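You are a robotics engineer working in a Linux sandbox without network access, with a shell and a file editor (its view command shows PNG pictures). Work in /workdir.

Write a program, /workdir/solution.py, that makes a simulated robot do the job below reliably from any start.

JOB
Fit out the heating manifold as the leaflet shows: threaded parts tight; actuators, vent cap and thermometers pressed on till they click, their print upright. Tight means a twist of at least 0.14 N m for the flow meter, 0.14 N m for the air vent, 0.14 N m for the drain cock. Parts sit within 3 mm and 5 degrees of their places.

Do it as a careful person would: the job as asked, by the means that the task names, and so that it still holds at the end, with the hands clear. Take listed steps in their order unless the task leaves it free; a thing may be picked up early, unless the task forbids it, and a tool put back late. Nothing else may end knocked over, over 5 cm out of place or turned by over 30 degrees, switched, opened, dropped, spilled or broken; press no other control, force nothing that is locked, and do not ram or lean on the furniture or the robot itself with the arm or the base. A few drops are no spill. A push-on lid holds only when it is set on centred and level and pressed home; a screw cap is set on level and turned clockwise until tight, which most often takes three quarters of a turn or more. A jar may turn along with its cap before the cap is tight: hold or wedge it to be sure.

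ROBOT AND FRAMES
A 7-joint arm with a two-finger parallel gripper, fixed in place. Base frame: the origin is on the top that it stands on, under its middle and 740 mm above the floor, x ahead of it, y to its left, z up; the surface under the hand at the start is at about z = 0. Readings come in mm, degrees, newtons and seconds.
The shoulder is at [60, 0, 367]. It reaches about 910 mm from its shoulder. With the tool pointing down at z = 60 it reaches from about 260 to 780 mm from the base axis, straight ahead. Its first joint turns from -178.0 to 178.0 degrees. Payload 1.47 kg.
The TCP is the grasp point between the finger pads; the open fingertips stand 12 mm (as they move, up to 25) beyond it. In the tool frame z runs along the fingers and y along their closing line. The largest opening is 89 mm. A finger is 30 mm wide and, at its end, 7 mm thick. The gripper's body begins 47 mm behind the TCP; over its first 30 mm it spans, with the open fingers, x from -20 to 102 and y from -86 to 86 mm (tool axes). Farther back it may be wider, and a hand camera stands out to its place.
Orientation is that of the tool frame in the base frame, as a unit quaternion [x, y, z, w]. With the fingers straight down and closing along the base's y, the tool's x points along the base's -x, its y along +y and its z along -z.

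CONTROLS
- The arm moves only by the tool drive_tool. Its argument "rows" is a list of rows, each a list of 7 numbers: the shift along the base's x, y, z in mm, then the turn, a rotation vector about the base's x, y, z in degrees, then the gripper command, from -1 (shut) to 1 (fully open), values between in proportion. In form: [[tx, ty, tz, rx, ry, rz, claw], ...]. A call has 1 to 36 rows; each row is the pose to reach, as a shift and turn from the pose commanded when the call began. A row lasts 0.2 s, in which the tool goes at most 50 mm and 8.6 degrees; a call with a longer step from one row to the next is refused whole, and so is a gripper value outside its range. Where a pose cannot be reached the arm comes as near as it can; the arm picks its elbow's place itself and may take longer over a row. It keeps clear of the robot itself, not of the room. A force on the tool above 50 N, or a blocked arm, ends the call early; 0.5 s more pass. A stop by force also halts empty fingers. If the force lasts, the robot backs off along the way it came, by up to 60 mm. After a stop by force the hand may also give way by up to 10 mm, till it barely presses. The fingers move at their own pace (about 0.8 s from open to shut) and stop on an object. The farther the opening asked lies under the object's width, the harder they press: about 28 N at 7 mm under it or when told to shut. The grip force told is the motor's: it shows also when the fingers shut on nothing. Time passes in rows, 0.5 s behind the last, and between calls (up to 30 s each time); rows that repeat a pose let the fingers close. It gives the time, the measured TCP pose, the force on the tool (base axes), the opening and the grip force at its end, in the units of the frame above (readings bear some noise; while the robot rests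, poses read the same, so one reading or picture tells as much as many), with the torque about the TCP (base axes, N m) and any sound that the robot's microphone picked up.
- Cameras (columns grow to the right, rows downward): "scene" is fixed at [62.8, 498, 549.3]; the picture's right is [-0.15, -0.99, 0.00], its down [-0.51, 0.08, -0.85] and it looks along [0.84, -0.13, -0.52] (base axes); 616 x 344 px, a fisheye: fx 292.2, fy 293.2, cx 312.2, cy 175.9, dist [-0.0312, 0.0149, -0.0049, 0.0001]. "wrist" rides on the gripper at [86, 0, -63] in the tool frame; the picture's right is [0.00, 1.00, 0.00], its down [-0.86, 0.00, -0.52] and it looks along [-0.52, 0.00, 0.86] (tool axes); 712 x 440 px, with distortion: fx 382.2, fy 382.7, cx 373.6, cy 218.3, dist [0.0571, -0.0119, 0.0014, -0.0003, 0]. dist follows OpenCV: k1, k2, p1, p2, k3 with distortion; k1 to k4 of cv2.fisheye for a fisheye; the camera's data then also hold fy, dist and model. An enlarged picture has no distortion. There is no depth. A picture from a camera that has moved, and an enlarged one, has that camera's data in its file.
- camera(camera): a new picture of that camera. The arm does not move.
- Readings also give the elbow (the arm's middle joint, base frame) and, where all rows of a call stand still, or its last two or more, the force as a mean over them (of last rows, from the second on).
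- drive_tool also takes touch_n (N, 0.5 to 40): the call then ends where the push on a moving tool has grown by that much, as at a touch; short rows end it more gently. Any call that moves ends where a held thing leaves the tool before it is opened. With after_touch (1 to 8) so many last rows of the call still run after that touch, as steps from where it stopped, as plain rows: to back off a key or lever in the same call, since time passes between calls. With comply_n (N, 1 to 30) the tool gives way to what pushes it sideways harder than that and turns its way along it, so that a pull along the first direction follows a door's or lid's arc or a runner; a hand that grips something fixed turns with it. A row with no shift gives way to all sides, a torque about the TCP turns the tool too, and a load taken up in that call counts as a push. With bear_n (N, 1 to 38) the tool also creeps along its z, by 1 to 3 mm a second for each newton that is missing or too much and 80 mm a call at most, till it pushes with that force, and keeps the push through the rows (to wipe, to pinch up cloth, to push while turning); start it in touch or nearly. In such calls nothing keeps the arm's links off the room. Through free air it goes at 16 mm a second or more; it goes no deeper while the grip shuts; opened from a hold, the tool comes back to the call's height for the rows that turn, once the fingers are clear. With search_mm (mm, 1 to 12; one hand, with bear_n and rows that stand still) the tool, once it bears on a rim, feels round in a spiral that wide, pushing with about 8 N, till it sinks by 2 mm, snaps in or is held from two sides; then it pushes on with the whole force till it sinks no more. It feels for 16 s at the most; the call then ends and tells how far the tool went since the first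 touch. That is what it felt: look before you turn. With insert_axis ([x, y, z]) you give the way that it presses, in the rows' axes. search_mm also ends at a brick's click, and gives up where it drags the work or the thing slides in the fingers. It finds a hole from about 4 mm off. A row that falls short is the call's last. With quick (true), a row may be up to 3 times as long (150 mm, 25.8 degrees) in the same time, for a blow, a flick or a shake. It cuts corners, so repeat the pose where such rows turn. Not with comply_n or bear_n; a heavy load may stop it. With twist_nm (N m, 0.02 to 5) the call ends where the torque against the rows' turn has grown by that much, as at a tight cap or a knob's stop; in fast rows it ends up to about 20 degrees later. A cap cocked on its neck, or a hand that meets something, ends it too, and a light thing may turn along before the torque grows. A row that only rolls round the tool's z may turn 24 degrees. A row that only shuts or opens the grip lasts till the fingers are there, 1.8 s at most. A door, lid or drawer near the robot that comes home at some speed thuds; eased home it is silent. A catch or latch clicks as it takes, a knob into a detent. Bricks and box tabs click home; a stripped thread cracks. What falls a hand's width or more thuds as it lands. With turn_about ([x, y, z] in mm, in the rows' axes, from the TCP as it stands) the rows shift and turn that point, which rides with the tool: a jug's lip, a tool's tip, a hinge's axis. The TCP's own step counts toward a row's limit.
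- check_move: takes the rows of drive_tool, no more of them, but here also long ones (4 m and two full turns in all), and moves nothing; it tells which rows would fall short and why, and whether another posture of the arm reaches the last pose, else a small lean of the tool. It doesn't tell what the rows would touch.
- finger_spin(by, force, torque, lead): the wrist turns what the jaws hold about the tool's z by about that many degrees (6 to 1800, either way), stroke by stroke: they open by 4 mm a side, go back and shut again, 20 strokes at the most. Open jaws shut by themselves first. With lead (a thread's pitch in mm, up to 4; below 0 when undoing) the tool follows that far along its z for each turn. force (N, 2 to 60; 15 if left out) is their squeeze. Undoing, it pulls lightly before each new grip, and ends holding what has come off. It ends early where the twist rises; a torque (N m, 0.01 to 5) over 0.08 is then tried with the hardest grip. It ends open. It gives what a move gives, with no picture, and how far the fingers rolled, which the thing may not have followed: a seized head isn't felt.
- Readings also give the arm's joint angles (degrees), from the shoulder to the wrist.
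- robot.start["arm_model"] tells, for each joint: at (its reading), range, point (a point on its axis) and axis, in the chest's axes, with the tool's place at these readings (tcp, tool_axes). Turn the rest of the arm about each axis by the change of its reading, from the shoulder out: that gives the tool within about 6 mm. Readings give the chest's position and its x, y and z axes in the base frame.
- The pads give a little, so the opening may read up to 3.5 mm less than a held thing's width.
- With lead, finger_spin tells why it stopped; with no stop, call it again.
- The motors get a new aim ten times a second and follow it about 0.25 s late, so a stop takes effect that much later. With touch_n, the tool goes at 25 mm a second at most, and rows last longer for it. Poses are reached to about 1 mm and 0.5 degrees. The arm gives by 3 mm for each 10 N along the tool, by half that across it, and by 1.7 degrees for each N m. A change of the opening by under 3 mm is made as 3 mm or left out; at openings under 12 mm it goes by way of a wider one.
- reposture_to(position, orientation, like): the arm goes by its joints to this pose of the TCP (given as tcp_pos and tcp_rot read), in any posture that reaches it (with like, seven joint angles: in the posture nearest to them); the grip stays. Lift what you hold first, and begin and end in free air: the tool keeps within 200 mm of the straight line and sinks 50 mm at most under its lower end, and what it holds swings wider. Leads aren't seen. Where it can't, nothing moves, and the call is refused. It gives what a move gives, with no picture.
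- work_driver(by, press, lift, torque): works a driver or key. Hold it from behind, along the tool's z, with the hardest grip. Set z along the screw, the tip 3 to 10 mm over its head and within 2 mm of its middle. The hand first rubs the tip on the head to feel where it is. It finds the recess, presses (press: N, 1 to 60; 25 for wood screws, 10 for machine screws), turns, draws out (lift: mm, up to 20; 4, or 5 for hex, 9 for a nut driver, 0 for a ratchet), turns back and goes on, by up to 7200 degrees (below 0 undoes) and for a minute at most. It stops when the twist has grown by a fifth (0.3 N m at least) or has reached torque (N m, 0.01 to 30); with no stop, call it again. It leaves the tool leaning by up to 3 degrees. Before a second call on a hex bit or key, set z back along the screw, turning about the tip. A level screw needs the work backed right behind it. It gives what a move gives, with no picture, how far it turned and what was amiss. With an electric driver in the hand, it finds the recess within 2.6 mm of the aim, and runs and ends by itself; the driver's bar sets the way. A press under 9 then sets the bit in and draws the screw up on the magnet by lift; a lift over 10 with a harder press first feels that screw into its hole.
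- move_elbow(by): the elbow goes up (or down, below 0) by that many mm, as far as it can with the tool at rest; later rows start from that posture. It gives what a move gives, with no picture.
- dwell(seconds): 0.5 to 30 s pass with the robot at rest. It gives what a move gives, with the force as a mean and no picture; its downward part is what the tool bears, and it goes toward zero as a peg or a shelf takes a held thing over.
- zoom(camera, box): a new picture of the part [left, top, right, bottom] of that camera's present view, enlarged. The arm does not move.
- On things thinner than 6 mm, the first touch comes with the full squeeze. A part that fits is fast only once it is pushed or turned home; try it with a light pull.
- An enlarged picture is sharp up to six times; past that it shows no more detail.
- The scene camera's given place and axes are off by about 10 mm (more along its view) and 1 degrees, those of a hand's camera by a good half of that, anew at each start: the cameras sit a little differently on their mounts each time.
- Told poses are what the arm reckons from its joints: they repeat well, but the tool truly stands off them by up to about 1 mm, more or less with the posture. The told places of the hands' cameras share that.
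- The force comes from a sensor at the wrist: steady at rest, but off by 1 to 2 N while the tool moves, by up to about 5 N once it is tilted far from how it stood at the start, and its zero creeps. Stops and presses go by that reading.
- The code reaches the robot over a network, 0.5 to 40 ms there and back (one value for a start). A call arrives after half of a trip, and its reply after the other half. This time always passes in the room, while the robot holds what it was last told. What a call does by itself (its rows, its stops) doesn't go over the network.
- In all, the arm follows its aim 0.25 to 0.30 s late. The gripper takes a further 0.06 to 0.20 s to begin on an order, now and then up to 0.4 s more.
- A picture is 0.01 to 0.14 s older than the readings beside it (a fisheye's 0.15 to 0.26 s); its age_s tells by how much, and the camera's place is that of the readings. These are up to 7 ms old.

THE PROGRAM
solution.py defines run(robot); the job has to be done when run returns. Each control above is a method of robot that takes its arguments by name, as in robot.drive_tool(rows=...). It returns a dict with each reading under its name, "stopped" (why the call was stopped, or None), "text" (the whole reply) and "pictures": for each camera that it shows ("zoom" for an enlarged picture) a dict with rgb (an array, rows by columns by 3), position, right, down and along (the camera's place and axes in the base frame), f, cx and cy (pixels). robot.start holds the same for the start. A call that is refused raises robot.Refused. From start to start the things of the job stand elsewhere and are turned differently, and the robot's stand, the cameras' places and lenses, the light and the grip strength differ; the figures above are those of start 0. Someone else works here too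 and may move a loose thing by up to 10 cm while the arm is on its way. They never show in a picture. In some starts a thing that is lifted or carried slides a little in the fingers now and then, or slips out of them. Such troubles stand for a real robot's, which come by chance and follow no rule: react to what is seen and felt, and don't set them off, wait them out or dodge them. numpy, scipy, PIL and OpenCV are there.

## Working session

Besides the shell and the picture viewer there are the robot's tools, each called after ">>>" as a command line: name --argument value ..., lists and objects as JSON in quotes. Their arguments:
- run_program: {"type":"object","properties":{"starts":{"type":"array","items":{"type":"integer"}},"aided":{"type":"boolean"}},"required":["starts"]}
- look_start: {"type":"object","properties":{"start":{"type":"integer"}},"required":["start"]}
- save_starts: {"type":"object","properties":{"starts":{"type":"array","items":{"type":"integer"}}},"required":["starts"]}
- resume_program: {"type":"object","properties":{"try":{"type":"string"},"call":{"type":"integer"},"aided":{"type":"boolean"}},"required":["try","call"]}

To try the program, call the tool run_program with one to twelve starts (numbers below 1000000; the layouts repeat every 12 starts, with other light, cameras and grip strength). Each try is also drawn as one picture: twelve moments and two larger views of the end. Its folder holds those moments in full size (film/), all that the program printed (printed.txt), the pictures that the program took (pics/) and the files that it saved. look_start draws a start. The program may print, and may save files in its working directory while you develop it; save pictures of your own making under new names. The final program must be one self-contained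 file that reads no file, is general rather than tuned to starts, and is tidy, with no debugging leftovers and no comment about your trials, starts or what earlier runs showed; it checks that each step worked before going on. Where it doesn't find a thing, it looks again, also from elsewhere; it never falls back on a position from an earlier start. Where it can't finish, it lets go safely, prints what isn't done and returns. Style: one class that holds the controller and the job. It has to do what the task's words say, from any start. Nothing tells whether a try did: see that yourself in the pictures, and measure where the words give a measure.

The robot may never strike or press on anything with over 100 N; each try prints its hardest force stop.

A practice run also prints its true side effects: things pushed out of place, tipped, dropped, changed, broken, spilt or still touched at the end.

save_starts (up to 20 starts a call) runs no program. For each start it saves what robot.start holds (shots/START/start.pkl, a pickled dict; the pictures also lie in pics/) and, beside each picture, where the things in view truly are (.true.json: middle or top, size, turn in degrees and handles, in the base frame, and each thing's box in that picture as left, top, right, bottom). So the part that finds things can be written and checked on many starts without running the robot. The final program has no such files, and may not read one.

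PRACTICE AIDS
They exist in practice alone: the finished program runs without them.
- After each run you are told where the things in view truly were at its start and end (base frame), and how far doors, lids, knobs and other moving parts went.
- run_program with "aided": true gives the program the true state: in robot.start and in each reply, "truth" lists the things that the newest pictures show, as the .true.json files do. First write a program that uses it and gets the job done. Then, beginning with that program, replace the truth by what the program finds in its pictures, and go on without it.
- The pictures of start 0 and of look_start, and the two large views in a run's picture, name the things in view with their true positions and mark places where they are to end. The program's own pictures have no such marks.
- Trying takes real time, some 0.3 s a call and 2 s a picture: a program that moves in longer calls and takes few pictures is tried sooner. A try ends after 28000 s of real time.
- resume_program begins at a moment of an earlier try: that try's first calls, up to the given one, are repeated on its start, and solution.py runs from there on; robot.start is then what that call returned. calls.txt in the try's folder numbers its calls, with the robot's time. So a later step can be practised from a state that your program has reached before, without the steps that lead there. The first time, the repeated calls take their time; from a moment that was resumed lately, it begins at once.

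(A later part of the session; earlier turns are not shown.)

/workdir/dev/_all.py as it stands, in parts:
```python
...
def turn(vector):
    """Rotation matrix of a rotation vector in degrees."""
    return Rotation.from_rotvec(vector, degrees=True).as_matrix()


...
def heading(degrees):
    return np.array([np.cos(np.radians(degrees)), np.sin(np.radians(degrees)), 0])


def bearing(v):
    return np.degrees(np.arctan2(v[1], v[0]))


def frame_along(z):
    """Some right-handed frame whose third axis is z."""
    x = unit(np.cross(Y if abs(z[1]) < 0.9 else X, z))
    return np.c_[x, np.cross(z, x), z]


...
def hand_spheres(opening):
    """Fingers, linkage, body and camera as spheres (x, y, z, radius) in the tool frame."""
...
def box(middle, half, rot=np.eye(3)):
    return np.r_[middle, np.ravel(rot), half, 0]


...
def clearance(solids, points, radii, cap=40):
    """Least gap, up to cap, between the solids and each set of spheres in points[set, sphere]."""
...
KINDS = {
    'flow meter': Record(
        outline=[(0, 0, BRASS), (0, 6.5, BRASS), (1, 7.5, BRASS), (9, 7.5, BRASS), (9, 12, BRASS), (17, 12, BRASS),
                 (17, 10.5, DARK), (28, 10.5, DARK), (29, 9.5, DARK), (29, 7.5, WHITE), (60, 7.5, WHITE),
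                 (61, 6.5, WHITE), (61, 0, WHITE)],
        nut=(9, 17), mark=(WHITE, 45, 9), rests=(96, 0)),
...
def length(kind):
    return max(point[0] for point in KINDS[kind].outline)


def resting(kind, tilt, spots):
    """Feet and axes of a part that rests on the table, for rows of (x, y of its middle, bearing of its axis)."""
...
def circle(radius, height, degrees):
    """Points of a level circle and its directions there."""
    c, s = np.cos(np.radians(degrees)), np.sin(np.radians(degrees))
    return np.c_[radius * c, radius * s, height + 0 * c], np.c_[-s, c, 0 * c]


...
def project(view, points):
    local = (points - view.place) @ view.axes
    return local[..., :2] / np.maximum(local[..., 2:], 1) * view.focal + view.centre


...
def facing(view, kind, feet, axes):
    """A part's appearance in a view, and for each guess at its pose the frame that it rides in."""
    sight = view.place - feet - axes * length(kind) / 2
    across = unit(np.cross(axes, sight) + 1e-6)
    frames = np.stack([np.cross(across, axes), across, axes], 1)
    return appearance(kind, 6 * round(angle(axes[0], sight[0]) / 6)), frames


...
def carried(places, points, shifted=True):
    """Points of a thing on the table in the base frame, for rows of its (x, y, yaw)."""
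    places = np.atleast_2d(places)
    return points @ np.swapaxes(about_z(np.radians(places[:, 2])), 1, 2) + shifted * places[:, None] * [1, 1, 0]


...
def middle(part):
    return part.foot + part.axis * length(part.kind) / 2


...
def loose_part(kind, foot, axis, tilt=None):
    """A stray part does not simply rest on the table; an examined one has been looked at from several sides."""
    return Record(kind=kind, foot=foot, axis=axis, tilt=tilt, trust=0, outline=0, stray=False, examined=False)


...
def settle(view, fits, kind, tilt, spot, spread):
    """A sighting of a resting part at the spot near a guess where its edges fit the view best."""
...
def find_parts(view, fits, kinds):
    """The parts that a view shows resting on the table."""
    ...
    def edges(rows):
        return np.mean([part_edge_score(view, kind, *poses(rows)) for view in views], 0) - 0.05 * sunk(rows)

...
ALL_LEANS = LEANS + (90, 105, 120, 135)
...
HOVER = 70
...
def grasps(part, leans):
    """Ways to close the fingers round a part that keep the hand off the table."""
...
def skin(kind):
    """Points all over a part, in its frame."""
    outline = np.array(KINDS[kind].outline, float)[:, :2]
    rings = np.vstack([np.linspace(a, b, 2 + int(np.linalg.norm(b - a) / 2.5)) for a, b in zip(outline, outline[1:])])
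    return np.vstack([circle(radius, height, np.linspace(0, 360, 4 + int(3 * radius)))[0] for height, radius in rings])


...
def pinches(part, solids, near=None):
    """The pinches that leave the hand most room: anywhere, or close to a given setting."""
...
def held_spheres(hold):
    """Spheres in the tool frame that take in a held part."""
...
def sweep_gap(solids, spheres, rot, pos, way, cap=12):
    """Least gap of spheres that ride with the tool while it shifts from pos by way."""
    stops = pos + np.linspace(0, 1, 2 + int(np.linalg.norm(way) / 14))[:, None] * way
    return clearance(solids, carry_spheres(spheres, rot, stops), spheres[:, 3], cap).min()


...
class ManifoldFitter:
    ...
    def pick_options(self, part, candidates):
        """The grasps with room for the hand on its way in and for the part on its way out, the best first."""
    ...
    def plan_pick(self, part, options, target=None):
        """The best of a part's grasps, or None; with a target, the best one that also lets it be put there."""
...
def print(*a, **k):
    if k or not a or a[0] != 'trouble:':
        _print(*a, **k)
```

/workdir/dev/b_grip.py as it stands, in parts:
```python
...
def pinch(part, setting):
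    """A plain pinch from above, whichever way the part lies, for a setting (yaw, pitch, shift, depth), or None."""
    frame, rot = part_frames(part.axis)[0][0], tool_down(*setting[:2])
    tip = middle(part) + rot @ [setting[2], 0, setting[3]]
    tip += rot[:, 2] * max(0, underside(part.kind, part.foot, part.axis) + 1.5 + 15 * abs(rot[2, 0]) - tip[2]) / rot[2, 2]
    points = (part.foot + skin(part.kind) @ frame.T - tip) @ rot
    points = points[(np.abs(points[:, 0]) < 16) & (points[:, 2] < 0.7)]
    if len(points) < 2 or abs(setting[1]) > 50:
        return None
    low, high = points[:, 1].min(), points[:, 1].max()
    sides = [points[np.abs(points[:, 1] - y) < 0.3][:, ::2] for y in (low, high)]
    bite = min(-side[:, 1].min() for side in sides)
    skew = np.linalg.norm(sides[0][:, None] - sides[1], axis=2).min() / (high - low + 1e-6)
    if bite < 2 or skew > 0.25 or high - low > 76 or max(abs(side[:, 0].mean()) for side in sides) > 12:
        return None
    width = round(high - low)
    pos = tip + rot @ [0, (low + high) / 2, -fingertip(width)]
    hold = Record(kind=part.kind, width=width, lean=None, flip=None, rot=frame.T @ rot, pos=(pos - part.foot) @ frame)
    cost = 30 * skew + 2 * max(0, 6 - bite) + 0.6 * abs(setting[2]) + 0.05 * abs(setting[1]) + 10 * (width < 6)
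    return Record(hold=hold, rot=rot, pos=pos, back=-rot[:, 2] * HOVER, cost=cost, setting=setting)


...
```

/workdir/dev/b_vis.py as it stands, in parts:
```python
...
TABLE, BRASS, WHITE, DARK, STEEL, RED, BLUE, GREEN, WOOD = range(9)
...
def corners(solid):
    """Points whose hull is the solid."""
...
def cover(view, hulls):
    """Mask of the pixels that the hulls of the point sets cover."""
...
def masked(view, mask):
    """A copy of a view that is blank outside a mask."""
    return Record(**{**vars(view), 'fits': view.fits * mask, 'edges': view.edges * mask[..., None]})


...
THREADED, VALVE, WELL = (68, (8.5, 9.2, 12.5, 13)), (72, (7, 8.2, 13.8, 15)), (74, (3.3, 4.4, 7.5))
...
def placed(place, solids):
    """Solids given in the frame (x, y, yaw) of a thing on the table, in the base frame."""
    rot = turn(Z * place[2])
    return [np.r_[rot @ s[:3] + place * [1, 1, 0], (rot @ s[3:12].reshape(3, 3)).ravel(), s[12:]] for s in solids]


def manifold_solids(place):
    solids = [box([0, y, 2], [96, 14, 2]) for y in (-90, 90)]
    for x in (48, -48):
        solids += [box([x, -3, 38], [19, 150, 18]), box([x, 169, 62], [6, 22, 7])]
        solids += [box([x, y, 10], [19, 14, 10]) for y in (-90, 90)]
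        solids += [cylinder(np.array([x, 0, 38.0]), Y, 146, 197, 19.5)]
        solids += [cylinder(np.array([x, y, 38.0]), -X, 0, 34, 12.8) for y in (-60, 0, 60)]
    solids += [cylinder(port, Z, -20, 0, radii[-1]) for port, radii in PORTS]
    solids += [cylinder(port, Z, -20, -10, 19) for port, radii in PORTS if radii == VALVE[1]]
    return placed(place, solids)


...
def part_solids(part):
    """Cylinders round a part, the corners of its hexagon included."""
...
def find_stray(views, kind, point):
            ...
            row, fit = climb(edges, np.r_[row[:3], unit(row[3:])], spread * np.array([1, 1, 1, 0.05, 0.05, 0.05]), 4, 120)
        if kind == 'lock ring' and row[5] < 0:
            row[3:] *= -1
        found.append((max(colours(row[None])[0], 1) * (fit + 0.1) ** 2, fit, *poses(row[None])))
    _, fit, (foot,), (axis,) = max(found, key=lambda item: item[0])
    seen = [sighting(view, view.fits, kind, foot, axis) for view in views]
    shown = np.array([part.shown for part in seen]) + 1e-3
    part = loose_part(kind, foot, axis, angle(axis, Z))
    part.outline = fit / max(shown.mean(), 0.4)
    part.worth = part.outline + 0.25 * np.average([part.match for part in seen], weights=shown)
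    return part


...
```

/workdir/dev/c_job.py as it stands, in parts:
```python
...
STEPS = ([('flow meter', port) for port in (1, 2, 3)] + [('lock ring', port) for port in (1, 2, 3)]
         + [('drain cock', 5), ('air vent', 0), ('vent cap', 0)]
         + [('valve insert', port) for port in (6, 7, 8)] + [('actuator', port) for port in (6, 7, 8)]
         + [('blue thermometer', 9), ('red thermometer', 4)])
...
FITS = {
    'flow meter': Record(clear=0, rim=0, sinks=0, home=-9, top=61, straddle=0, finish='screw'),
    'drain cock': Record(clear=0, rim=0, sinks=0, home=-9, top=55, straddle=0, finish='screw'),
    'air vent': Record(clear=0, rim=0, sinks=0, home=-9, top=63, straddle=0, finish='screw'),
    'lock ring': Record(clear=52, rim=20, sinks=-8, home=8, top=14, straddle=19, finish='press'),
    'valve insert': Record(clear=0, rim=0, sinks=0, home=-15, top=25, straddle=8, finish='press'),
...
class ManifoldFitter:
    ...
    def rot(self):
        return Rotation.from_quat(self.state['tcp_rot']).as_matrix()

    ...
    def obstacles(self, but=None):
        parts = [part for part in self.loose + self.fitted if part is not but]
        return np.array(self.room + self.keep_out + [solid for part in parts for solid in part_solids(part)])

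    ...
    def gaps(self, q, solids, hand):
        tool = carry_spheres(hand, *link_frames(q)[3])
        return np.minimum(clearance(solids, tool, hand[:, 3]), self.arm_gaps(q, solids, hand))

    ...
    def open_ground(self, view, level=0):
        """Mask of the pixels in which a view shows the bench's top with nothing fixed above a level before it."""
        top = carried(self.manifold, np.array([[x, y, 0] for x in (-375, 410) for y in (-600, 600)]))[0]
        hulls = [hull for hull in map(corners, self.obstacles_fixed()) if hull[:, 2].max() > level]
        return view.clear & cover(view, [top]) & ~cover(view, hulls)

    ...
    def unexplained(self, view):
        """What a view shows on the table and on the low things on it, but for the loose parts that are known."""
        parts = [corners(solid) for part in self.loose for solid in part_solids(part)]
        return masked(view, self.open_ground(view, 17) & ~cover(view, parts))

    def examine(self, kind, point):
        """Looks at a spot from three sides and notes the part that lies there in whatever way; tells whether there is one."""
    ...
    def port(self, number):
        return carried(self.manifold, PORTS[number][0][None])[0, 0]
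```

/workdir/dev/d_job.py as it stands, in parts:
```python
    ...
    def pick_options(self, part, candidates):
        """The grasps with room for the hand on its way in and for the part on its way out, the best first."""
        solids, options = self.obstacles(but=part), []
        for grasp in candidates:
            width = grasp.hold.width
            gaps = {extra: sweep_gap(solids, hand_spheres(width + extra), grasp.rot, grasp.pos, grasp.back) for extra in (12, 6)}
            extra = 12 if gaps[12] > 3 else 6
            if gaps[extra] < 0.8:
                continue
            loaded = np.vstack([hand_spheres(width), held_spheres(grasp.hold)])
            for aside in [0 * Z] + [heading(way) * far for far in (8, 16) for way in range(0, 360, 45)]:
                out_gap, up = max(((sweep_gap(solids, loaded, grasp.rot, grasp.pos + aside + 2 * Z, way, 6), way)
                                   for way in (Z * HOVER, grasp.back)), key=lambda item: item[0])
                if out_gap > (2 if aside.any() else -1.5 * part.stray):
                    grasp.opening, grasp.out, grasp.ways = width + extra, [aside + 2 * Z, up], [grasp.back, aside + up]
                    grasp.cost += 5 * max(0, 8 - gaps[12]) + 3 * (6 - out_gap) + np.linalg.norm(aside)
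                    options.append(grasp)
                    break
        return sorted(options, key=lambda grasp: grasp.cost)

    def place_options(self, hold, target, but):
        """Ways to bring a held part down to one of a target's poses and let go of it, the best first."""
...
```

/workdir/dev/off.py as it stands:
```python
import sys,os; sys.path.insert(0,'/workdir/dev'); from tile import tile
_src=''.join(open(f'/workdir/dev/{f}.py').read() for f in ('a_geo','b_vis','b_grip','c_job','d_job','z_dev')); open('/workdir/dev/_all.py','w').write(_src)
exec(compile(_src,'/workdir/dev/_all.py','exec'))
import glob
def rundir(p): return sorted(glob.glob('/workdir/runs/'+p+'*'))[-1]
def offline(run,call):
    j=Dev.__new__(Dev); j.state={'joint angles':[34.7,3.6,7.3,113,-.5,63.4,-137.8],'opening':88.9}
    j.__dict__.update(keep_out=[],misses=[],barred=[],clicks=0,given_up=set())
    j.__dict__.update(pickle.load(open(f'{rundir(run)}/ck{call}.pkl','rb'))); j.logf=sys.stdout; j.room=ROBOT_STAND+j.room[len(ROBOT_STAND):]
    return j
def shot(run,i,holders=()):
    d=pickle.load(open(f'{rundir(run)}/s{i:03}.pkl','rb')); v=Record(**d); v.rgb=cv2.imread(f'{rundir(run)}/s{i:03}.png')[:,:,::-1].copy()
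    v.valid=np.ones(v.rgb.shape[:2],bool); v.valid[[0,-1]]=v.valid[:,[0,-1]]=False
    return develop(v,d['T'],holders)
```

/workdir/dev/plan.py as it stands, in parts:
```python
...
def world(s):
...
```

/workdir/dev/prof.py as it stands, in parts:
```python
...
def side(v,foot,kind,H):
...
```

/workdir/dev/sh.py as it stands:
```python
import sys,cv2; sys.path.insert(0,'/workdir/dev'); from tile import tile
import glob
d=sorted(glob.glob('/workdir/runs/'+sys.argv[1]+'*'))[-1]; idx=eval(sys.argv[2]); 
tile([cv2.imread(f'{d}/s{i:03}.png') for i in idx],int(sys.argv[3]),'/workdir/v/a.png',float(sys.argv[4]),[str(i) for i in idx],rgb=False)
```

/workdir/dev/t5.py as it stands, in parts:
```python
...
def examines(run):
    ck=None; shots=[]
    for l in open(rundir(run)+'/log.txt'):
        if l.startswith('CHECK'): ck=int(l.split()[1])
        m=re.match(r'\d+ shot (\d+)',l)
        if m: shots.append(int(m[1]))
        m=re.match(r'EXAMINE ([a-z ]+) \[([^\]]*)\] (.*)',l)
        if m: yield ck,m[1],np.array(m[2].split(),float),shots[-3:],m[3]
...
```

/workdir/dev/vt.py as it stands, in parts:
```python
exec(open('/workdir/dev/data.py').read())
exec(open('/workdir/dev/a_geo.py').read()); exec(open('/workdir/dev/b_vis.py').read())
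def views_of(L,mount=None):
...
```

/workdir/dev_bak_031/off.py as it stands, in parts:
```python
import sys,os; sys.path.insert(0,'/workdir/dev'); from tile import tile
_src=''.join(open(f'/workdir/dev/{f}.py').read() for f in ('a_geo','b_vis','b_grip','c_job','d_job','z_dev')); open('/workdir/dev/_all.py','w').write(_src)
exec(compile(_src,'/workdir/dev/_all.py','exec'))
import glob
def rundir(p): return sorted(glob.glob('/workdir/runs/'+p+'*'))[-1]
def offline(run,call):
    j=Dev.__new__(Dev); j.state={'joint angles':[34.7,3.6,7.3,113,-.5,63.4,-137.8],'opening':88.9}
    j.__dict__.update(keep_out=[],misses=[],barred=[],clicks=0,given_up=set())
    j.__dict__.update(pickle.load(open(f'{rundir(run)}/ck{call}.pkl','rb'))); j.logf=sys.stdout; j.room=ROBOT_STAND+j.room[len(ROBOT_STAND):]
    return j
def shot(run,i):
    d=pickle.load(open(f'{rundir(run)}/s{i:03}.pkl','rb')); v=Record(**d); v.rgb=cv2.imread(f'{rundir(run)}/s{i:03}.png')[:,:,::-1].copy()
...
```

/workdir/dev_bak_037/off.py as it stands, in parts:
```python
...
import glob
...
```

```bash
cd /workdir && ./ev 037_start2 120 | sed -n '51,125p' | awk '{k=$1; if(k=="EXAMINE" && $NF=="False"){n++; next} if(n){print "  ("n" futile)"; n=0} print}'; ./lg 037_start2 | grep -a -A12 "^TAKE valve insert \[ *4[45]" | head -30 | cut -c1-170
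```

```text
CHECK 699 vent cap 0
EXAMINE vent cap [236 134 7] (([252.7, 120.1, 17]), 73, True, (0.55))
TAKE vent cap [265 656 7 ] [0 0 10] lean 0 0 cost 8
DROP vent cap [362 557 148]
TROUBLE the vent cap slipped out of the fingers
EXAMINE valve insert [448 67 20 ] (([449.9, 66.9, 10]), 74, False, (0.64))
CHECK 764 vent cap 0
TAKE vent cap [402 520 7 ] [0 0 10] lean 0 0 cost 8
CHECK 801 valve insert 6
TAKE valve insert [103 -170 14] [0 0 10] lean 30 0 cost 4
DROP valve insert [223 148 163]
TROUBLE the valve insert slipped out of the fingers
  (5 futile)
EXAMINE actuator [326 -155 20 ] (([332.1, -149.9, 26]), 0, False, (0.87))
  (5 futile)
CHECK 958 valve insert 6
TAKE valve insert [453 -194 14] [0 0 10] lean 15 0 cost 5
CHECK 1008 valve insert 7
DRAG valve insert [449 66 10]
EXAMINE valve insert [450 67 20 ] (([449.7, 67.2, 10]), 74, False, (0.67))
  (4 futile)
EXAMINE valve insert [451 67 20 ] (([449.8, 66.8, 10]), 74, False, (0.66))
  (4 futile)
DRAG valve insert [449 66 10]
  (5 futile)
EXAMINE valve insert [449 81 20 ] (([449.9, 67 , 10]), 74, False, (0.68))
  (4 futile)
DRAG valve insert [449 67 10]
  (10 futile)
EXAMINE valve insert [452 73 20 ] (([449.9, 66.8, 10]), 74, False, (0.69))
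TAKE red thermometer [456 46 12] [-2 -6 7] lean None None cost 73
  (10 futile)
TAKE valve insert [451 68 10] [8 -3 2] lean None None cost 28
TAKE valve insert [74 449 10] [-9 -1 2] lean 45 0 cost 18
DROP valve insert [98 421 123]
TROUBLE the valve insert slipped out of the fingers
TAKE valve insert [ 453.4 -194.5 14.5] [ 0. 0. 10.] lean 15 0 cost 5
959 t=1716 drive {n: 1 [0 0 0 0 0 0 -0.2]} p [ 189.6 -117.9 175.5] F [-1 -1.6 0.5] w 34.0
960 t=1718 repos [-22 27 1 119 -12 47 -26] p [ 475.9 -188.4 106.8] F [-1.2 -1.2 0.3] w 34.0
 TRUE {centre: [453 -194 15] yaw: 26 tilt: 0 foot_top_z: [0 29]}
 SEEN (array([ 452.8 -194.3 14.5]) np.float64(0.76))
963 t=1719 drive {n: 1 [-4.9 -1.1 -13.2 -0.1 0 0.1 -0.2]} p [ 470. -189.8 93.9] F [-1.1 -1.4 0.5] w 34.0
964 t=1722 drive {touch_n: 5 n: 12 [-13 -3.4 -54.4 0.4 0 0.1 -0.2]} p [ 457.2 -193.7 39.6] F [-0.9 -1.3 0.5] w 34.0
965 t=1723 drive {n: 1 [0 0 0 0 0 0 -1]} p [ 457.3 -193.7 39.5] F [-1 -1.4 0.5] w 21.6
966 t=1724 drive {n: 1 [0 0 2 0 0 0 -1]} p [ 457.4 -193.3 41.2] F [-1.3 -1 -0.1] w 21.6
967 t=1726 drive {n: 5 [0 0 70 0 0 0 -1]} p [ 456.8 -193.7 112. ] F [-0.8 -1.5 0.1] w 21.6
CHECK 967 set_in
968 t=1727 repos [-23 10 1 118 -10 65 -32] p [ 457.1 -194.1 242.8] F [-1.1 -1.2 0] w 21.6
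969 t=1729 repos [ 50 -37 -2 160 -8 71 -23] p [218.5 143.8 255.1] F [-0.8 -1.4 -0.2] w 21.6
--
TAKE valve insert [451.8 68.2 10.4] [ 8.9 -3.6 2.8] lean None None cost 28
1646 t=2882 drive {n: 1 [0 0 0 0 0 0 -0.1]} p [354.8 282.8 133.7] F [-1.1 -1.5 0.1] w 41.2
1647 t=2883 repos [ 20 13 -9 149 12 16 151] p [437. 60.3 96.5] F [-0.9 -1.4 0.1] w 41.2
 TRUE {centre: [453 67 10] yaw: 121 tilt: 74 foot_top_z: [-6 27]}
 SEEN (array([453.2 67.8 10.4]) np.float64(0.5))
1650 t=2885 drive {n: 2 [-3.8 -1.1 -12.8 2.4 -5.4 -5.6 -0.1]} p [433.5 59.1 84.4] F [-1.1 -1.8 0.4] w 41.2
1651 t=2888 drive {touch_n: 5 n: 12 [7.7 3.5 -56 0.1 -0.2 -0.3 -0.1]} p [441.1 62.7 28.3] F [-1.2 -1.8 0.1] w 41.2
1652 t=2889 drive {n: 1 [0 0 0 0 0 0 -1]} p [441.1 62.6 28.2] F [-0.9 -2 0.5] w 28.4
1653 t=2890 drive {n: 1 [0 0 2 0 0 0 -1]} p [440.9 62.5 30.4] F [-0.9 -1.7 -0.4] w 28.4
1654 t=2891 drive {n: 5 [0 0 70 0 0 0 -1]} p [441.1 62.2 100.6] F [-1 -1.4 -0.4] w 28.4
1655 t=2892 repos [ 25 -1 -16 154 5 18 162] p [440.7 63. 161. ] F [-0.7 -1.6 0.1] w 28.4
1656 t=2894 repos [ 51 10 -4 138 5 31 95] p [348. 314.9 149.5] F [-1 -1.7 -0.2] w 28.4
1657 t=2897 repos [ 86 21 0 123 8 44 26] p [ 81.8 460.1 133. ] F [-0.8 -1.5 -0.3] w 28.4
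```

```bash
cd /workdir && cat > dev/t6.py <<'P'
# feasibility of grasps for parts lying in / beside the manifold
src=open('/workdir/dev/plan.py').read().split("if __name__")[0]
exec(src)
def cases(j,k,rng,n,zone):
    kind=STEPS[k][0]; out=[]
    while len(out)<n:
        tilt=rng.choice([t for t in KINDS[kind].rests if not (t in(0,180) and length(kind)>50)])
        x=rng.uniform(-30,30) if zone=='in' else rng.choice([-1,1])*rng.uniform(55,105)
        loc=np.array([[x,rng.uniform(-150,190),0]]); w=rng.uniform(0,360); xy=carried(j.manifold,loc)[0,0]
        (f,),(a,)=resting(kind,tilt,np.array([[xy[0],xy[1],w+j.manifold[2]]]))
        P=f+skin(kind)@frame_along(a).T
        if clearance(j.obstacles(),P[None],np.zeros(len(P)))[0]>0.3: out.append((loose_part(kind,f,a,tilt),loc[0,:2].round(),round(w)%180))
    return out
def setup(s,k):
    j=world(s); j.loose=[]; j.state['tcp_pos']=[400,0,300]; j.log=lambda *a:0
    j.fitted=[Record(kind=kd,foot=j.port(p)+Z*FITS[kd].home,axis=Z) for kd,p in STEPS[:k]]
    return j
if __name__=='__main__':
    rng=np.random.default_rng(1); zone=sys.argv[1]
    for k in (1,4,6,7,8,10,13,16):
        res=''
        for s in (0,1,4,7):
            j=setup(s,k)
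            for part,loc,w in cases(j,k,rng,4,zone):
                j.loose=[part]
                g=j.plan_pick(part,j.pick_options(part,grasps(part,ALL_LEANS)))
                p=None if g else j.plan_pick(part,j.pick_options(part,pinches(part,j.obstacles(but=part))))
                res+='G' if g else 'p' if p else f' [{loc[0]:.0f},{loc[1]:.0f},{w},{part.tilt}] '
                j.loose=[]
        print(STEPS[k][0],res,flush=True)
P
export OMP_NUM_THREADS=1; (python3 dev/t6.py in > /tmp/p1.txt 2>&1 &); python3 dev/t6.py out; sleep 10; echo; cat /tmp/p1.txt
```

```text
flow meter p [-82,-38,104,96] ppGGpG [74,-42,69,96] pp [-71,46,170,96] GG [-95,64,131,96] p
lock ring p [68,-124,167,0] GGG [-68,-52,35,0] p [-99,-42,8,0] pp [-83,40,0,90] Gp [-59,-58,27,0]  [68,-54,117,0]  [61,124,119,0] 
drain cock pGpGp [-98,-133,65,87] p [-93,-44,130,87] pppG [-91,-41,70,87]  [-105,-136,118,87] G [-91,45,104,87] 
air vent pppGppppp [-101,-135,115,88] GGGppG
vent cap pGpp [-62,5,175,180] Gp [-97,5,36,0] pp [65,13,152,180] p [58,56,91,90] p [-74,144,109,90]  [-85,-64,20,0] 
valve insert pGGGppGpGpp [-68,-36,175,90]  [-95,8,139,74]  [-81,-22,174,0] pG
actuator GGpGGpGppGpppGGp
red thermometer GGpGp [-102,-38,102,180]  [-79,-22,99,180]  [-100,40,33,44] GpGpGppp

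flow meter p [-28,30,165,96] pppp [-20,-22,114,96] pp [-8,2,132,96]  [-11,-44,28,96]  [16,53,150,96]  [11,20,28,96]  [16,29,54,96]  [20,-17,171,96] p
lock ring  [8,-20,137,90] GGppppGGGp [-29,-122,78,0] p [-29,131,22,0] p [22,-8,30,0] 
drain cock p [1,13,15,87] p [8,-20,63,87]  [-13,172,166,87]  [-6,-31,171,87] p [3,165,1,87] ppp [-10,171,168,87] pppp
air vent ppppppp [-2,13,117,88] ppppp [3,-23,90,88] pp
vent cap  [26,17,73,90]  [22,-114,169,180] p [-29,-59,138,180] ppppGp [-17,-127,85,180] pp [10,49,86,180] pp
valve insert ppGppppGpp [4,-140,98,90]  [13,-49,170,74] pppp
```

```bash
cd /workdir && python3 - <<'P'
c=open('dev/c_job.py').read()
c=c.replace('''        parts = [corners(solid) for part in self.loose for solid in part_solids(part)]
        return masked(view, self.open_ground(view, 17) & ~cover(view, parts))
''','''        parts = [corners(solid) for part in self.loose for solid in part_solids(part)]
        brackets = cover(view, map(corners, bracket_solids(self.manifold))) & (view.fits[STEEL] > 0)
        return masked(view, self.open_ground(view, 17) & ~cover(view, parts) & ~brackets)
''')
open('dev/c_job.py','w').write(c)
b=open('dev/b_vis.py').read()
b=b.replace('''def manifold_solids(place):
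    solids = [box([0, y, 2], [96, 14, 2]) for y in (-90, 90)]
''','''def bracket_solids(place):
    return placed(place, [box([0, y, 2], [96, 14, 2]) for y in (-90, 90)])


def manifold_solids(place):
    solids = []
''').replace('''if radii == VALVE[1]]
    return placed(place, solids)''','''if radii == VALVE[1]]
    return placed(place, solids) + bracket_solids(place)''').replace("fit / max(shown.mean(), 0.4)","fit / max(shown.mean(), 0.55)")
open('dev/b_vis.py','w').write(b)
P
export OMP_NUM_THREADS=1; (python3 dev/t5.py 037_start1 > /tmp/p1.txt &); python3 dev/t5.py 037_start2 | head -4; sleep 2; cat /tmp/p1.txt; python3 dev/sh.py 037_start1 "[97,98,99,43,44,45]" 3 0.6
```

```text
t2 [30, 31, 32] flow meter [243. 293.  22.] tilt 103 out 0.16 worth -0.09 shown [(0.0), (0.09), (0.1)] match [-1.0, -1.0, -1.0] err 153
t2 [50, 51, 52] flow meter [273. 110.  31.] tilt 44 out 0.47 worth 0.63 shown [(0.39), (0.74), (0.55)] match [0.41, 0.55, 0.92] err 1
t2 [71, 72, 73] flow meter [238. 288.  12.] tilt 92 out 0.16 worth 0.01 shown [(0.05), (0.23), (0.07)] match [-1.0, -0.36, -1.0] err 140
t2 [83, 84, 85] drain cock [403. 138.  14.] tilt 87 out 0.55 worth 0.72 shown [(1.0), (1.0), (1.0)] match [0.69, 0.77, 0.62] err 1
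t1 [43, 44, 45] flow meter [ 195. -173.   37.] tilt 114 out 0.11 worth -0.07 shown [(0.01), (0.03), (0.53)] match [-1.0, -1.0, -0.71] err 386
t1 [97, 98, 99] flow meter [351. -60.  29.] tilt 134 out 0.15 worth -0.10 shown [(0.03), (0.02), (0.36)] match [-1.0, -1.0, -1.0] err 101
t1 [109, 110, 111] air vent [388.  84.  18.] tilt 86 out 0.46 worth 0.70 shown [(1.0), (1.0), (1.0)] match [0.9, 0.92, 0.98] err 1Traceback (most recent call last):
  File "/workdir/dev/t5.py", line 21, in <module>
    print(run[-2:],ss,kind,middle(p).round(),'tilt %.0f out %.2f worth %.2f'%(p.tilt,p.outline,p.worth),'shown',[round(s.shown,2) for s in seen].__str__().replace('np.float64',''),'match',[round(float(s.match),2) for s in seen],'err %.0f'%d,flush=True)
    ~~~~~^^^^^^^^^^^^^^^^^^^^^^^^^^^^^^^^^^^^^^^^^^^^^^^^^^^^^^^^^^^^^^^^^^^^^^^^^^^^^^^^^^^^^^^^^^^^^^^^^^^^^^^^^^^^^^^^^^^^^^^^^^^^^^^^^^^^^^^^^^^^^^^^^^^^^^^^^^^^^^^^^^^^^^^^^^^^^^^^^^^^^^^^^^^^^^^^^^^^^^^^^^^^^^^^^^^^^^^^^^^^^^^^^^^^^^^^^^^^^^^^^^^
  File "/workdir/dev/_all.py", line 2247, in print
    _print(*a, **k)
    ~~~~~~^^^^^^^^^
BrokenPipeError: [Errno 32] Broken pipe
Exception ignored on flushing sys.stdout:
BrokenPipeError: [Errno 32] Broken pipe
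```

View /workdir/v/a.png

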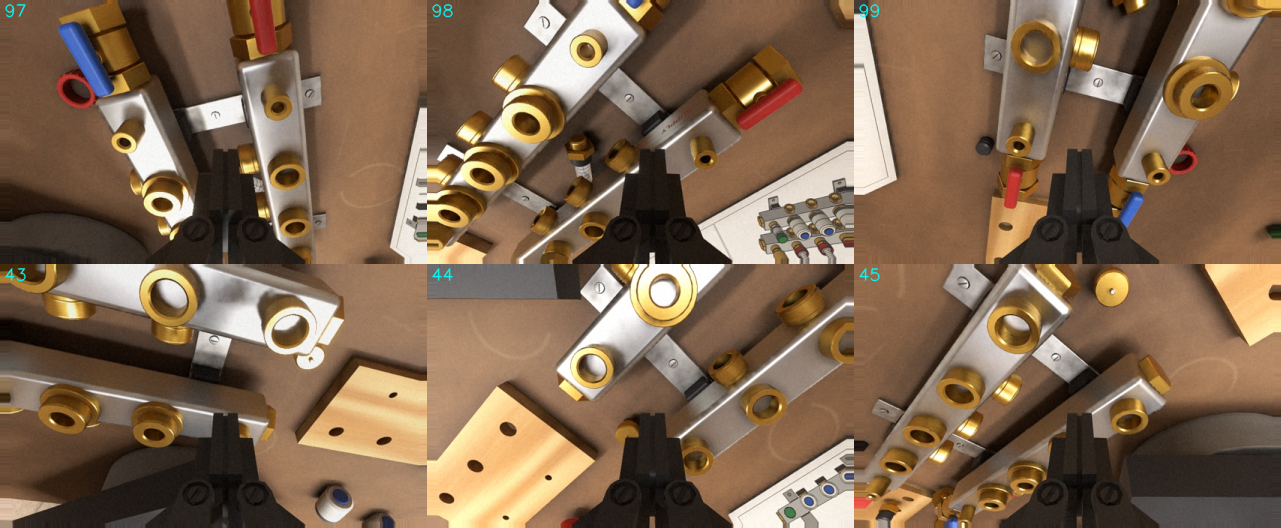

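```bash
cd /workdir && python3 - <<'P'
d=open('dev/d_job.py').read()
old=d[d.index("            loaded = np.vstack([hand_spheres(width), held_spheres(grasp.hold)])"):d.index("        return sorted(options, key=lambda grasp: grasp.cost)\n\n    def place_options")]
new='''            closed, ways_out = hand_spheres(width), []
            loaded = np.vstack([closed, held_spheres(grasp.hold)])
            for aside in [0 * Z] + [heading(way) * far for far in (8, 16) for way in range(0, 360, 45)]:
                start = grasp.pos + aside + 2 * Z
                gap, up = max(((sweep_gap(solids, loaded, grasp.rot, start, way, 6), way) for way in (Z * HOVER, grasp.back)),
                              key=lambda item: item[0])
                if gap > (2 if aside.any() else -1.5 * part.stray):
                    ways_out = [(0, gap, aside, up)]
                    break
                if grasp.hold.lean is None and sweep_gap(solids, closed, grasp.rot, start, up) > 1:
                    ways_out.append((100, gap, aside, up))
            if ways_out:
                grasp.snag, gap, aside, up = max(ways_out, key=lambda way_out: way_out[1])
                grasp.opening, grasp.out, grasp.ways = width + extra, [aside + 2 * Z, up], [grasp.back, aside + up]
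                grasp.cost += 5 * max(0, 8 - gaps[12]) + 3 * (6 - gap) + np.linalg.norm(aside) + grasp.snag
                options.append(grasp)
'''
d=d.replace(old,new)
d=d.replace('''on its way in and for the part on its way out, the best first."""''','''on its way in and for the part on its way out, the best first.

        As a last resort a pinched part may snag on its way out and swivel free between the fingers.
        """''')
open('dev/d_job.py','w').write(d)
P
sed -i "s/res+='G' if g else 'p' if p else/res+='G' if g else ('T' if p.snag else 'p') if p else/" dev/t6.py
export OMP_NUM_THREADS=1; (python3 dev/t6.py in > /tmp/p1.txt 2>&1 &); python3 dev/t6.py out; sleep 15; echo; cat /tmp/p1.txt
```

```text
flow meter p [-82,-38,104,96] ppGGpG [74,-42,69,96] pp [-71,46,170,96] GG [-95,64,131,96] p
lock ring p [68,-124,167,0] GGG [-68,-52,35,0] p [-99,-42,8,0] pp [-83,40,0,90] Gp [-59,-58,27,0]  [68,-54,117,0]  [61,124,119,0] 
drain cock pGpGp [-98,-133,65,87] p [-93,-44,130,87] pppG [-91,-41,70,87]  [-105,-136,118,87] G [-91,45,104,87] 
air vent pppGppppp [-101,-135,115,88] GGGppG
vent cap pGpp [-62,5,175,180] Gp [-97,5,36,0] pp [65,13,152,180] p [58,56,91,90] p [-74,144,109,90]  [-85,-64,20,0] 
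valve insert pGGGppGpGpp [-68,-36,175,90]  [-95,8,139,74]  [-81,-22,174,0] pG
actuator GGpGGpGppGpppGGp
red thermometer GGpGp [-102,-38,102,180]  [-79,-22,99,180]  [-100,40,33,44] GpGpGppp

flow meter pTpppp [-20,-22,114,96] pp [-8,2,132,96]  [-11,-44,28,96]  [16,53,150,96]  [11,20,28,96]  [16,29,54,96]  [20,-17,171,96] p
lock ring  [8,-20,137,90] GGppppGGGp [-29,-122,78,0] pTp [22,-8,30,0] 
drain cock p [1,13,15,87] p [8,-20,63,87] T [-6,-31,171,87] pTppp [-10,171,168,87] pppp
air vent pppppppTpppppTpp
vent cap  [26,17,73,90]  [22,-114,169,180] p [-29,-59,138,180] ppppGp [-17,-127,85,180] pp [10,49,86,180] pp
valve insert ppGppppGpp [4,-140,98,90] Tpppp
red thermometer  [-1,-52,152,180] p [5,-9,75,180] Gp [23,27,124,180] pGpp [27,155,13,180]  [1,50,96,180] pp [3,-19,38,44] G
```

```bash
cd /workdir && grep -n "snag" dev/d_job.py && tail -c 400 /tmp/p1.txt; pgrep -af "dev/t6" 
```

```text
25:        As a last resort a pinched part may snag on its way out and swivel free between the fingers.
46:                grasp.snag, gap, aside, up = max(ways_out, key=lambda way_out: way_out[1])
48:                grasp.cost += 5 * max(0, 8 - gaps[12]) + 3 * (6 - gap) + np.linalg.norm(aside) + grasp.snag
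0] p [-29,-59,138,180] ppppGp [-17,-127,85,180] pp [10,49,86,180] pp
valve insert ppGppppGpp [4,-140,98,90] Tpppp
actuator pTppppp [-6,-139,82,90] pppppppp
red thermometer TpTGp [23,27,124,180] pGppTTpp [3,-19,38,44] G
red thermometer  [-1,-52,152,180] p [5,-9,75,180] Gp [23,27,124,180] pGpp [27,155,13,180]  [1,50,96,180] pp [3,-19,38,44] G
```

```bash
cd /workdir && python3 - <<'P'
g=open('dev/b_grip.py').read()
old=g[g.index("    if bite < 2 or skew > 0.25"):g.index("    width = round(high - low)")]
new='''    square = skew < 0.25 and max(abs(side[:, 0].mean()) for side in sides) < 12
    # The closing fingers turn a long part that lies askew between them.
    straightens = (length(part.kind) > 25 and abs(part.axis[2]) < 0.35 and abs(part.axis @ rot[:, 1]) < 0.68
                   and ((np.abs(points[:, 0]) < 3) & (points[:, 2] < -8)).any() and np.ptp(points[:, 0]) > 24)
    if bite < 2 or high - low > 76 or not (square or straightens):
        return None
'''
g=g.replace(old,new)
g=g.replace("cost = 30 * skew + 2 * max(0, 6 - bite)","cost = (30 * skew if square else 45) + 2 * max(0, 6 - bite)")
open('dev/b_grip.py','w').write(g)
P
sed -i "s/for k in (1,4,6,7,8,10,13,16):/for k in eval(sys.argv[2]):/; s/rng=np.random.default_rng(1); zone/zone/; s/        res=''/        res=''; rng=np.random.default_rng(k)/; s/('T' if p.snag else 'p')/('T' if p.snag else 'r' if p.cost>45 else 'p')/; s/cases(j,k,rng,4,zone)/cases(j,k,rng,6,zone)/" dev/t6.py
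export OMP_NUM_THREADS=1; python3 dev/t6.py in 1,6,10 > /tmp/p1.txt 2>&1 & python3 dev/t6.py out 1,6,10; wait; echo; cat /tmp/p1.txt
```

```text
flow meter p [-82,-38,104,96] ppGGrG [74,-42,69,96] pp [-71,46,170,96] GGGp [-83,-18,105,96] G [-81,58,12,96] G [-88,56,12,96]  [-76,-122,154,96] Tp
drain cock ppGpGppGpp [-90,3,93,87] GGTGGGpGGTrTp
valve insert GGGpG [-77,45,134,74] pr [-98,-127,114,0]  [-86,-65,154,90] G [-95,-20,128,74] rGGG [69,159,132,74] r [-79,-57,5,90] Gr [-97,-124,37,90] Gr

flow meter pTpppr [-20,-22,114,96] ppTTTT [16,29,54,96] Tpp [15,1,75,96] TTTTTT
drain cock Tp [10,-38,65,87] T [-5,35,133,87] prprrpTrTprTpp [8,22,76,87] pTpT
valve insert rpppGpG [4,-23,48,74]  [14,47,162,0] GppGGpGpGrrrppp
```

```bash
cd /workdir && ./lg 037_start2 | grep -a -A22 "^DRAG valve insert" | head -26 | cut -c1-160; ./lg 037_start2 | grep -a -A16 "^DRAG flow meter \[272" | head -18 | cut -c1-160
```

```text
DRAG valve insert [449.9 66.9 10.4]
1009 t=1774 repos [ 62 -8 -25 135 -161 -28 101] p [315.4 278.1 275. ] F [-0.9 -1.4 0.2] w 7.2
1010 t=1776 repos [ 57 0 -27 152 -67 -25 48] p [351.8 355.7 255.5] F [-0.9 -1.5 0.4] w 7.2
1011 t=1779 repos [ 29 9 -7 169 22 -21 0] p [403.1 71.4 114.1] F [-0.8 -1.4 0.4] w 7.2
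 TRUE {centre: [450 67 10] yaw: 102 tilt: 75 foot_top_z: [-6 26]}
 SEEN None
1013 t=1782 repos [ 18 -13 -2 146 7 32 8] p [467.2 120.6 267.2] F [-0.8 -1.4 0.3] w 7.2
1014 t=1783 repos [ 8 -18 2 131 0 61 10] p [460.9 66.5 362.6] F [-0.9 -1.4 0.5] w 7.2
 TRUE {centre: [450 67 10] yaw: 102 tilt: 75 foot_top_z: [-6 26]}
1016 t=1785 repos [ 38 -6 -3 122 0 76 6] p [374.7 227.6 328.8] F [-1 -1.3 0.4] w 7.2
 TRUE {centre: [218 140 72] yaw: 86 tilt: 0 foot_top_z: [57 86]}
1018 t=1789 repos [ 52 -35 -1 143 5 70 -70] p [238. 252.2 362.3] F [-0.7 -1.5 0.4] w 7.2
 TRUE {centre: [218 140 72] yaw: 86 tilt: 0 foot_top_z: [57 86]}
1020 t=1792 repos [ -5 -21 0 140 3 37 -7] p [509.4 -32.3 365.4] F [-0.5 -1.8 0.5] w 7.2
 TRUE {centre: [450 67 10] yaw: 102 tilt: 75 foot_top_z: [-6 26]}
1022 t=1795 repos [-39 -24 -8 137 4 64 -78] p [ 318.6 -253.8 349.1] F [-0.9 -1.4 0.3] w 7.2
1023 t=1798 repos [ -70 -26 -20 134 4 92 -147] p [ 87.8 -258.6 365.9] F [-0.7 -1.6 0.5] w 7.2
 TRUE {centre: [218 140 72] yaw: 86 tilt: 0 foot_top_z: [57 86]}
1025 t=1802 repos [-11 -9 -11 121 7 66 -83] p [ 474.8 -141.1 364.3] F [-1.1 -1.6 0.4] w 7.2
1026 t=1803 repos [ 5 0 7 115 8 53 -52] p [565.7 129.3 365.6] F [-0.7 -1.5 0.3] w 7.2
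1027 t=1805 repos [ 47 8 -1 109 9 40 -19] p [466.3 442.4 365.6] F [-1 -1.6 0.5] w 7.2
 TRUE {centre: [324 270 -12] yaw: 168 tilt: 180 foot_top_z: [-27 2]}
1029 t=1808 repos [ 23 -13 4 128 0 75 -3] p [375.6 166.8 328.6] F [-1.5 -1.2 0.9] w 7.2
--
DRAG valve insert [449.8 66.8 10.4]
1161 t=2034 repos [ 12 16 2 142 96 -27 -27] p [474. -77.1 163.3] F [-0.1 -1.5 0.2] w 7.2
DRAG flow meter [272.8 110.9 31.3]
306 t=603 repos [ -32 0 33 146 -153 -42 -20] p [281.2 101.8 198.8] F [0 -0.4 0.2] w 0.0
307 t=605 repos [ -4 20 -6 139 -148 -41 22] p [291.4 67.6 134.5] F [0 0 0.1] w 0.0
 TRUE {centre: [314 140 90] yaw: 71 tilt: 0 foot_top_z: [59 120]}
 SEEN (array([272.8 110.9 31.3]) np.float64(0.52))
309 t=606 drive {n: 1 [0 0 0 0 0 0 -1]} p [290.7 67.5 134.4] F [0.1 0 0.3] w 0.0
310 t=609 repos [ 74 8 -49 144 -168 -31 46] p [274.1 122.7 152.5] F [0 0.1 0] w 0.0
311 t=610 drive {n: 1 [0.1 0.1 -30.5 -0.2 0.2 0.2 -1]} p [274.7 122.5 121.5] F [0.1 0.2 0] w 0.0
312 t=613 drive {touch_n: 3 n: 11 [-0.5 0.3 -42.5 0.4 -0.2 -0.4 -1]} p [273.8 122.6 79. ] F [-0.2 0.2 0.2] w 0.0
313 t=614 drive {n: 1 [0 0 -1.2 0 0 0 -1]} p [274.2 122.4 78.4] F [0.5 -0.3 1.5] w 0.0
314 t=615 drive {touch_n: 15 n: 6 [-8 -13.9 0 0 0 0 -1]} p [265.8 109.3 78. ] F [0 0.2 0.2] w 0.0
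315 t=617 drive {n: 5 [0 0 70 0 0 0 -1]} p [265.9 109.1 147.9] F [-0.1 0.1 -0.1] w 0.0
316 t=619 repos [ 74 -31 -24 141 -120 -12 52] p [252.3 403.2 475.2] F [0.3 0.1 -0.3] w 0.0
317 t=621 repos [ 59 -28 -10 137 -66 37 97] p [434. 307.5 484.1] F [0.4 -0.2 -0.3] w 0.0
318 t=623 repos [ 48 -25 2 134 -14 89 142] p [282.3 166.5 366.1] F [0.3 0.1 -0.2] w 0.0
 TRUE {centre: [314 140 90] yaw: 71 tilt: 0 foot_top_z: [59 120]}
320 t=627 repos [ 37 -8 -10 123 4 74 25] p [400.7 185.7 328.6] F [-0.1 -0.1 0.3] w 0.0
```

```bash
cd /workdir && export OMP_NUM_THREADS=1; n=$(grep -a "^1012 shot" runs/037_start2/log.txt | cut -d' ' -f3); cat > /tmp/d.py <<P
exec(open('/workdir/dev/off.py').read())
j=offline('037_start2',1008); ims=[]
for i in ($n,187,188,189):
    v=shot('037_start2',i,j.holders); fits=v.fits*j.open_ground(v)
    best=max((settle(v,fits,'valve insert',t,np.array([450,67,w]),2) for t in (74,) for w in range(0,360,45)),key=lambda p:p.worth)
    print(i,middle(best),bearing(best.axis),{k:round(float(getattr(best,k)),2) for k in ('outline','match','apart','shown','score')},[ (p.tilt,middle(p).round()) for p in find_parts(v,fits,['valve insert'])])
    c=project(v,np.array([450,67,10.])).astype(int); im=np.ascontiguousarray(v.rgb[:,:,::-1])
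    im=cv2.resize(cv2.getRectSubPix(im,(110,110),tuple(c.astype(float))),None,fx=3,fy=3,interpolation=cv2.INTER_CUBIC)
    looks,fr=facing(v,'valve insert',best.foot[None],best.axis[None]); im2=im.copy()
    for p in project(v,looks.edges@fr[0]+best.foot): cv2.circle(im2,tuple(((p-c+55)*3).astype(int).tolist()),1,(0,255,0),-1)
    ims.append(np.vstack([im,im2]))
cv2.imwrite('v/a.png',np.hstack(ims))
P
python3 /tmp/d.py
```

```text
173 [449.6  66.1  10.4] -42.78465688679573 {'outline': 0.36, 'match': 0.38, 'apart': 0.38, 'shown': 1.0, 'score': 131.12} [(90, array([448.,  68.,  11.]))]
187 [449.7  66.8  10.4] -41.172941977620624 {'outline': 0.39, 'match': 0.61, 'apart': 0.43, 'shown': 1.0, 'score': 266.5} [(74, array([450.,  67.,  10.]))]
188 [449.8  66.7  10.4] -40.756008089513394 {'outline': 0.47, 'match': 0.77, 'apart': 0.43, 'shown': 1.0, 'score': 320.75} [(74, array([450.,  67.,  10.]))]
189 [449.3  67.2  10.4] -43.0628557068368 {'outline': 0.25, 'match': 0.2, 'apart': 0.24, 'shown': 1.0, 'score': 20.25} []
```

View /workdir/v/a.png

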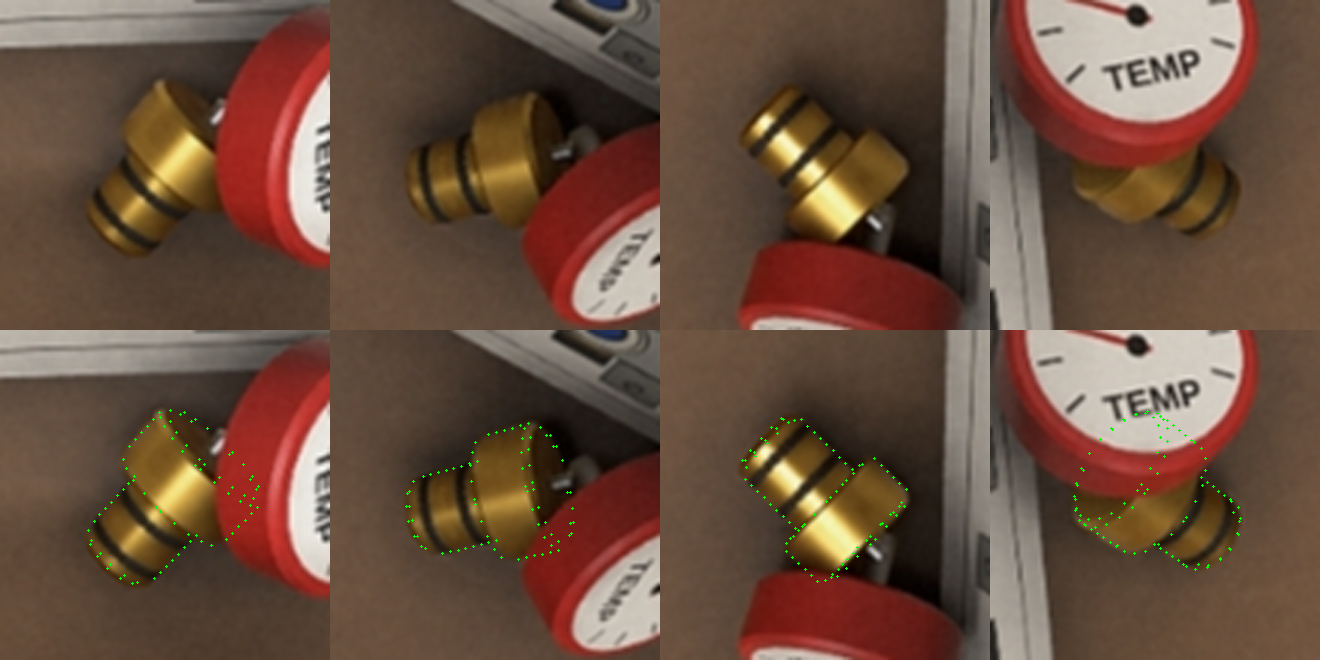

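```bash
cd /workdir && export OMP_NUM_THREADS=1; cat > /tmp/d.py <<'P'
import sys; sys.argv=['x']
exec(open('/workdir/dev/t5.py').read())
from collections import Counter
for run in ('037_start1','037_start2'):
    C=Counter(); ex={}
    for ck,kind,pt,ss,res in examines(run):
        j=offline(run,ck); loc=(pt-j.manifold*[1,1,0])@turn(Z*j.manifold[2])
        if res=='False': k=(kind[-6:],int(round(loc[0]/20)*20),int(round(loc[1]/20)*20)); C[k]+=1; ex[k]=ss[0]
    print(run,[(k,n,ex[k]) for k,n in C.most_common(16)],len(C))
P
python3 /tmp/d.py; grep -a "TRUE" runs/037_start2/log.txt | grep -a "tilt': 1[0-9][0-9]" | sort | uniq -c | sort -rn | head -4 | cut -c1-150;  python3 - <<'P'
exec(open('/workdir/dev/off.py').read())
j=offline('037_start2',1008); print((np.array([324,270,0])-j.manifold*[1,1,0])@turn(Z*j.manifold[2]))
P
```

```text
037_start1 [(('insert', -20, -80), 6, 280), (('insert', 0, 80), 5, 283), (('insert', -80, -80), 4, 285), (('insert', -80, 100), 3, 251), (('insert', 80, -100), 2, 257), ((' meter', 0, -80), 1, 31), ((' meter', 0, 100), 1, 34), ((' meter', -80, 80), 1, 37), ((' meter', 80, -80), 1, 40), (('insert', -80, -100), 1, 132), (('insert', 80, 100), 1, 141), (('insert', 100, -80), 1, 163), (('insert', -20, 160), 1, 167), (('insert', 80, -80), 1, 204), (('insert', 0, 100), 1, 222), (('insert', 0, -200), 1, 232)] 19
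037_start2 [(('insert', 0, -100), 6, 453), (('insert', 80, 80), 5, 428), (('insert', -80, -80), 4, 434), (('insert', -20, 80), 4, 394), (('insert', -60, -160), 3, 459), (('insert', 80, -100), 2, 482), (('insert', 0, -120), 2, 280), (('insert', -20, 180), 2, 333), (('insert', -80, 80), 2, 371), (('insert', -20, 100), 2, 485), (('insert', 100, -100), 2, 368), (('insert', -40, -160), 2, 509), (('insert', 0, 80), 2, 512), ((' meter', 20, -120), 1, 27), ((' meter', -80, 80), 1, 68), (('insert', -120, -100), 1, 131)] 44
      5    TRUE {'centre': [441.0, 241.0, 15.0], 'size': [39.0, 39.0, 29.0], 'yaw': 69.0, 'tilt': 180, 'foot_top_z': [0.0, 29.0]}
      2    TRUE {'centre': [75.0, 407.0, 7.0], 'size': [29.0, 29.0, 14.0], 'yaw': -113.0, 'tilt': 180, 'foot_top_z': [0.0, 14.0]}
      2    TRUE {'centre': [399.0, 4.0, 15.0], 'size': [39.0, 39.0, 29.0], 'yaw': -114.0, 'tilt': 180, 'foot_top_z': [0.0, 29.0]}
      1    TRUE {'centre': [77.0, 369.0, -12.0], 'size': [22.0, 22.0, 29.0], 'yaw': -104.0, 'tilt': 180, 'foot_top_z': [-27.0, 2.0]}Traceback (most recent call last):
  File "<stdin>", line 2, in <module>
  File "/workdir/dev/_all.py", line 2260, in print
    if k or not a or a[0] != 'trouble:':
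                     ^^^^^^^^^^^^^^^^^^
ValueError: The truth value of an array with more than one element is ambiguous. Use a.any() or a.all()
```

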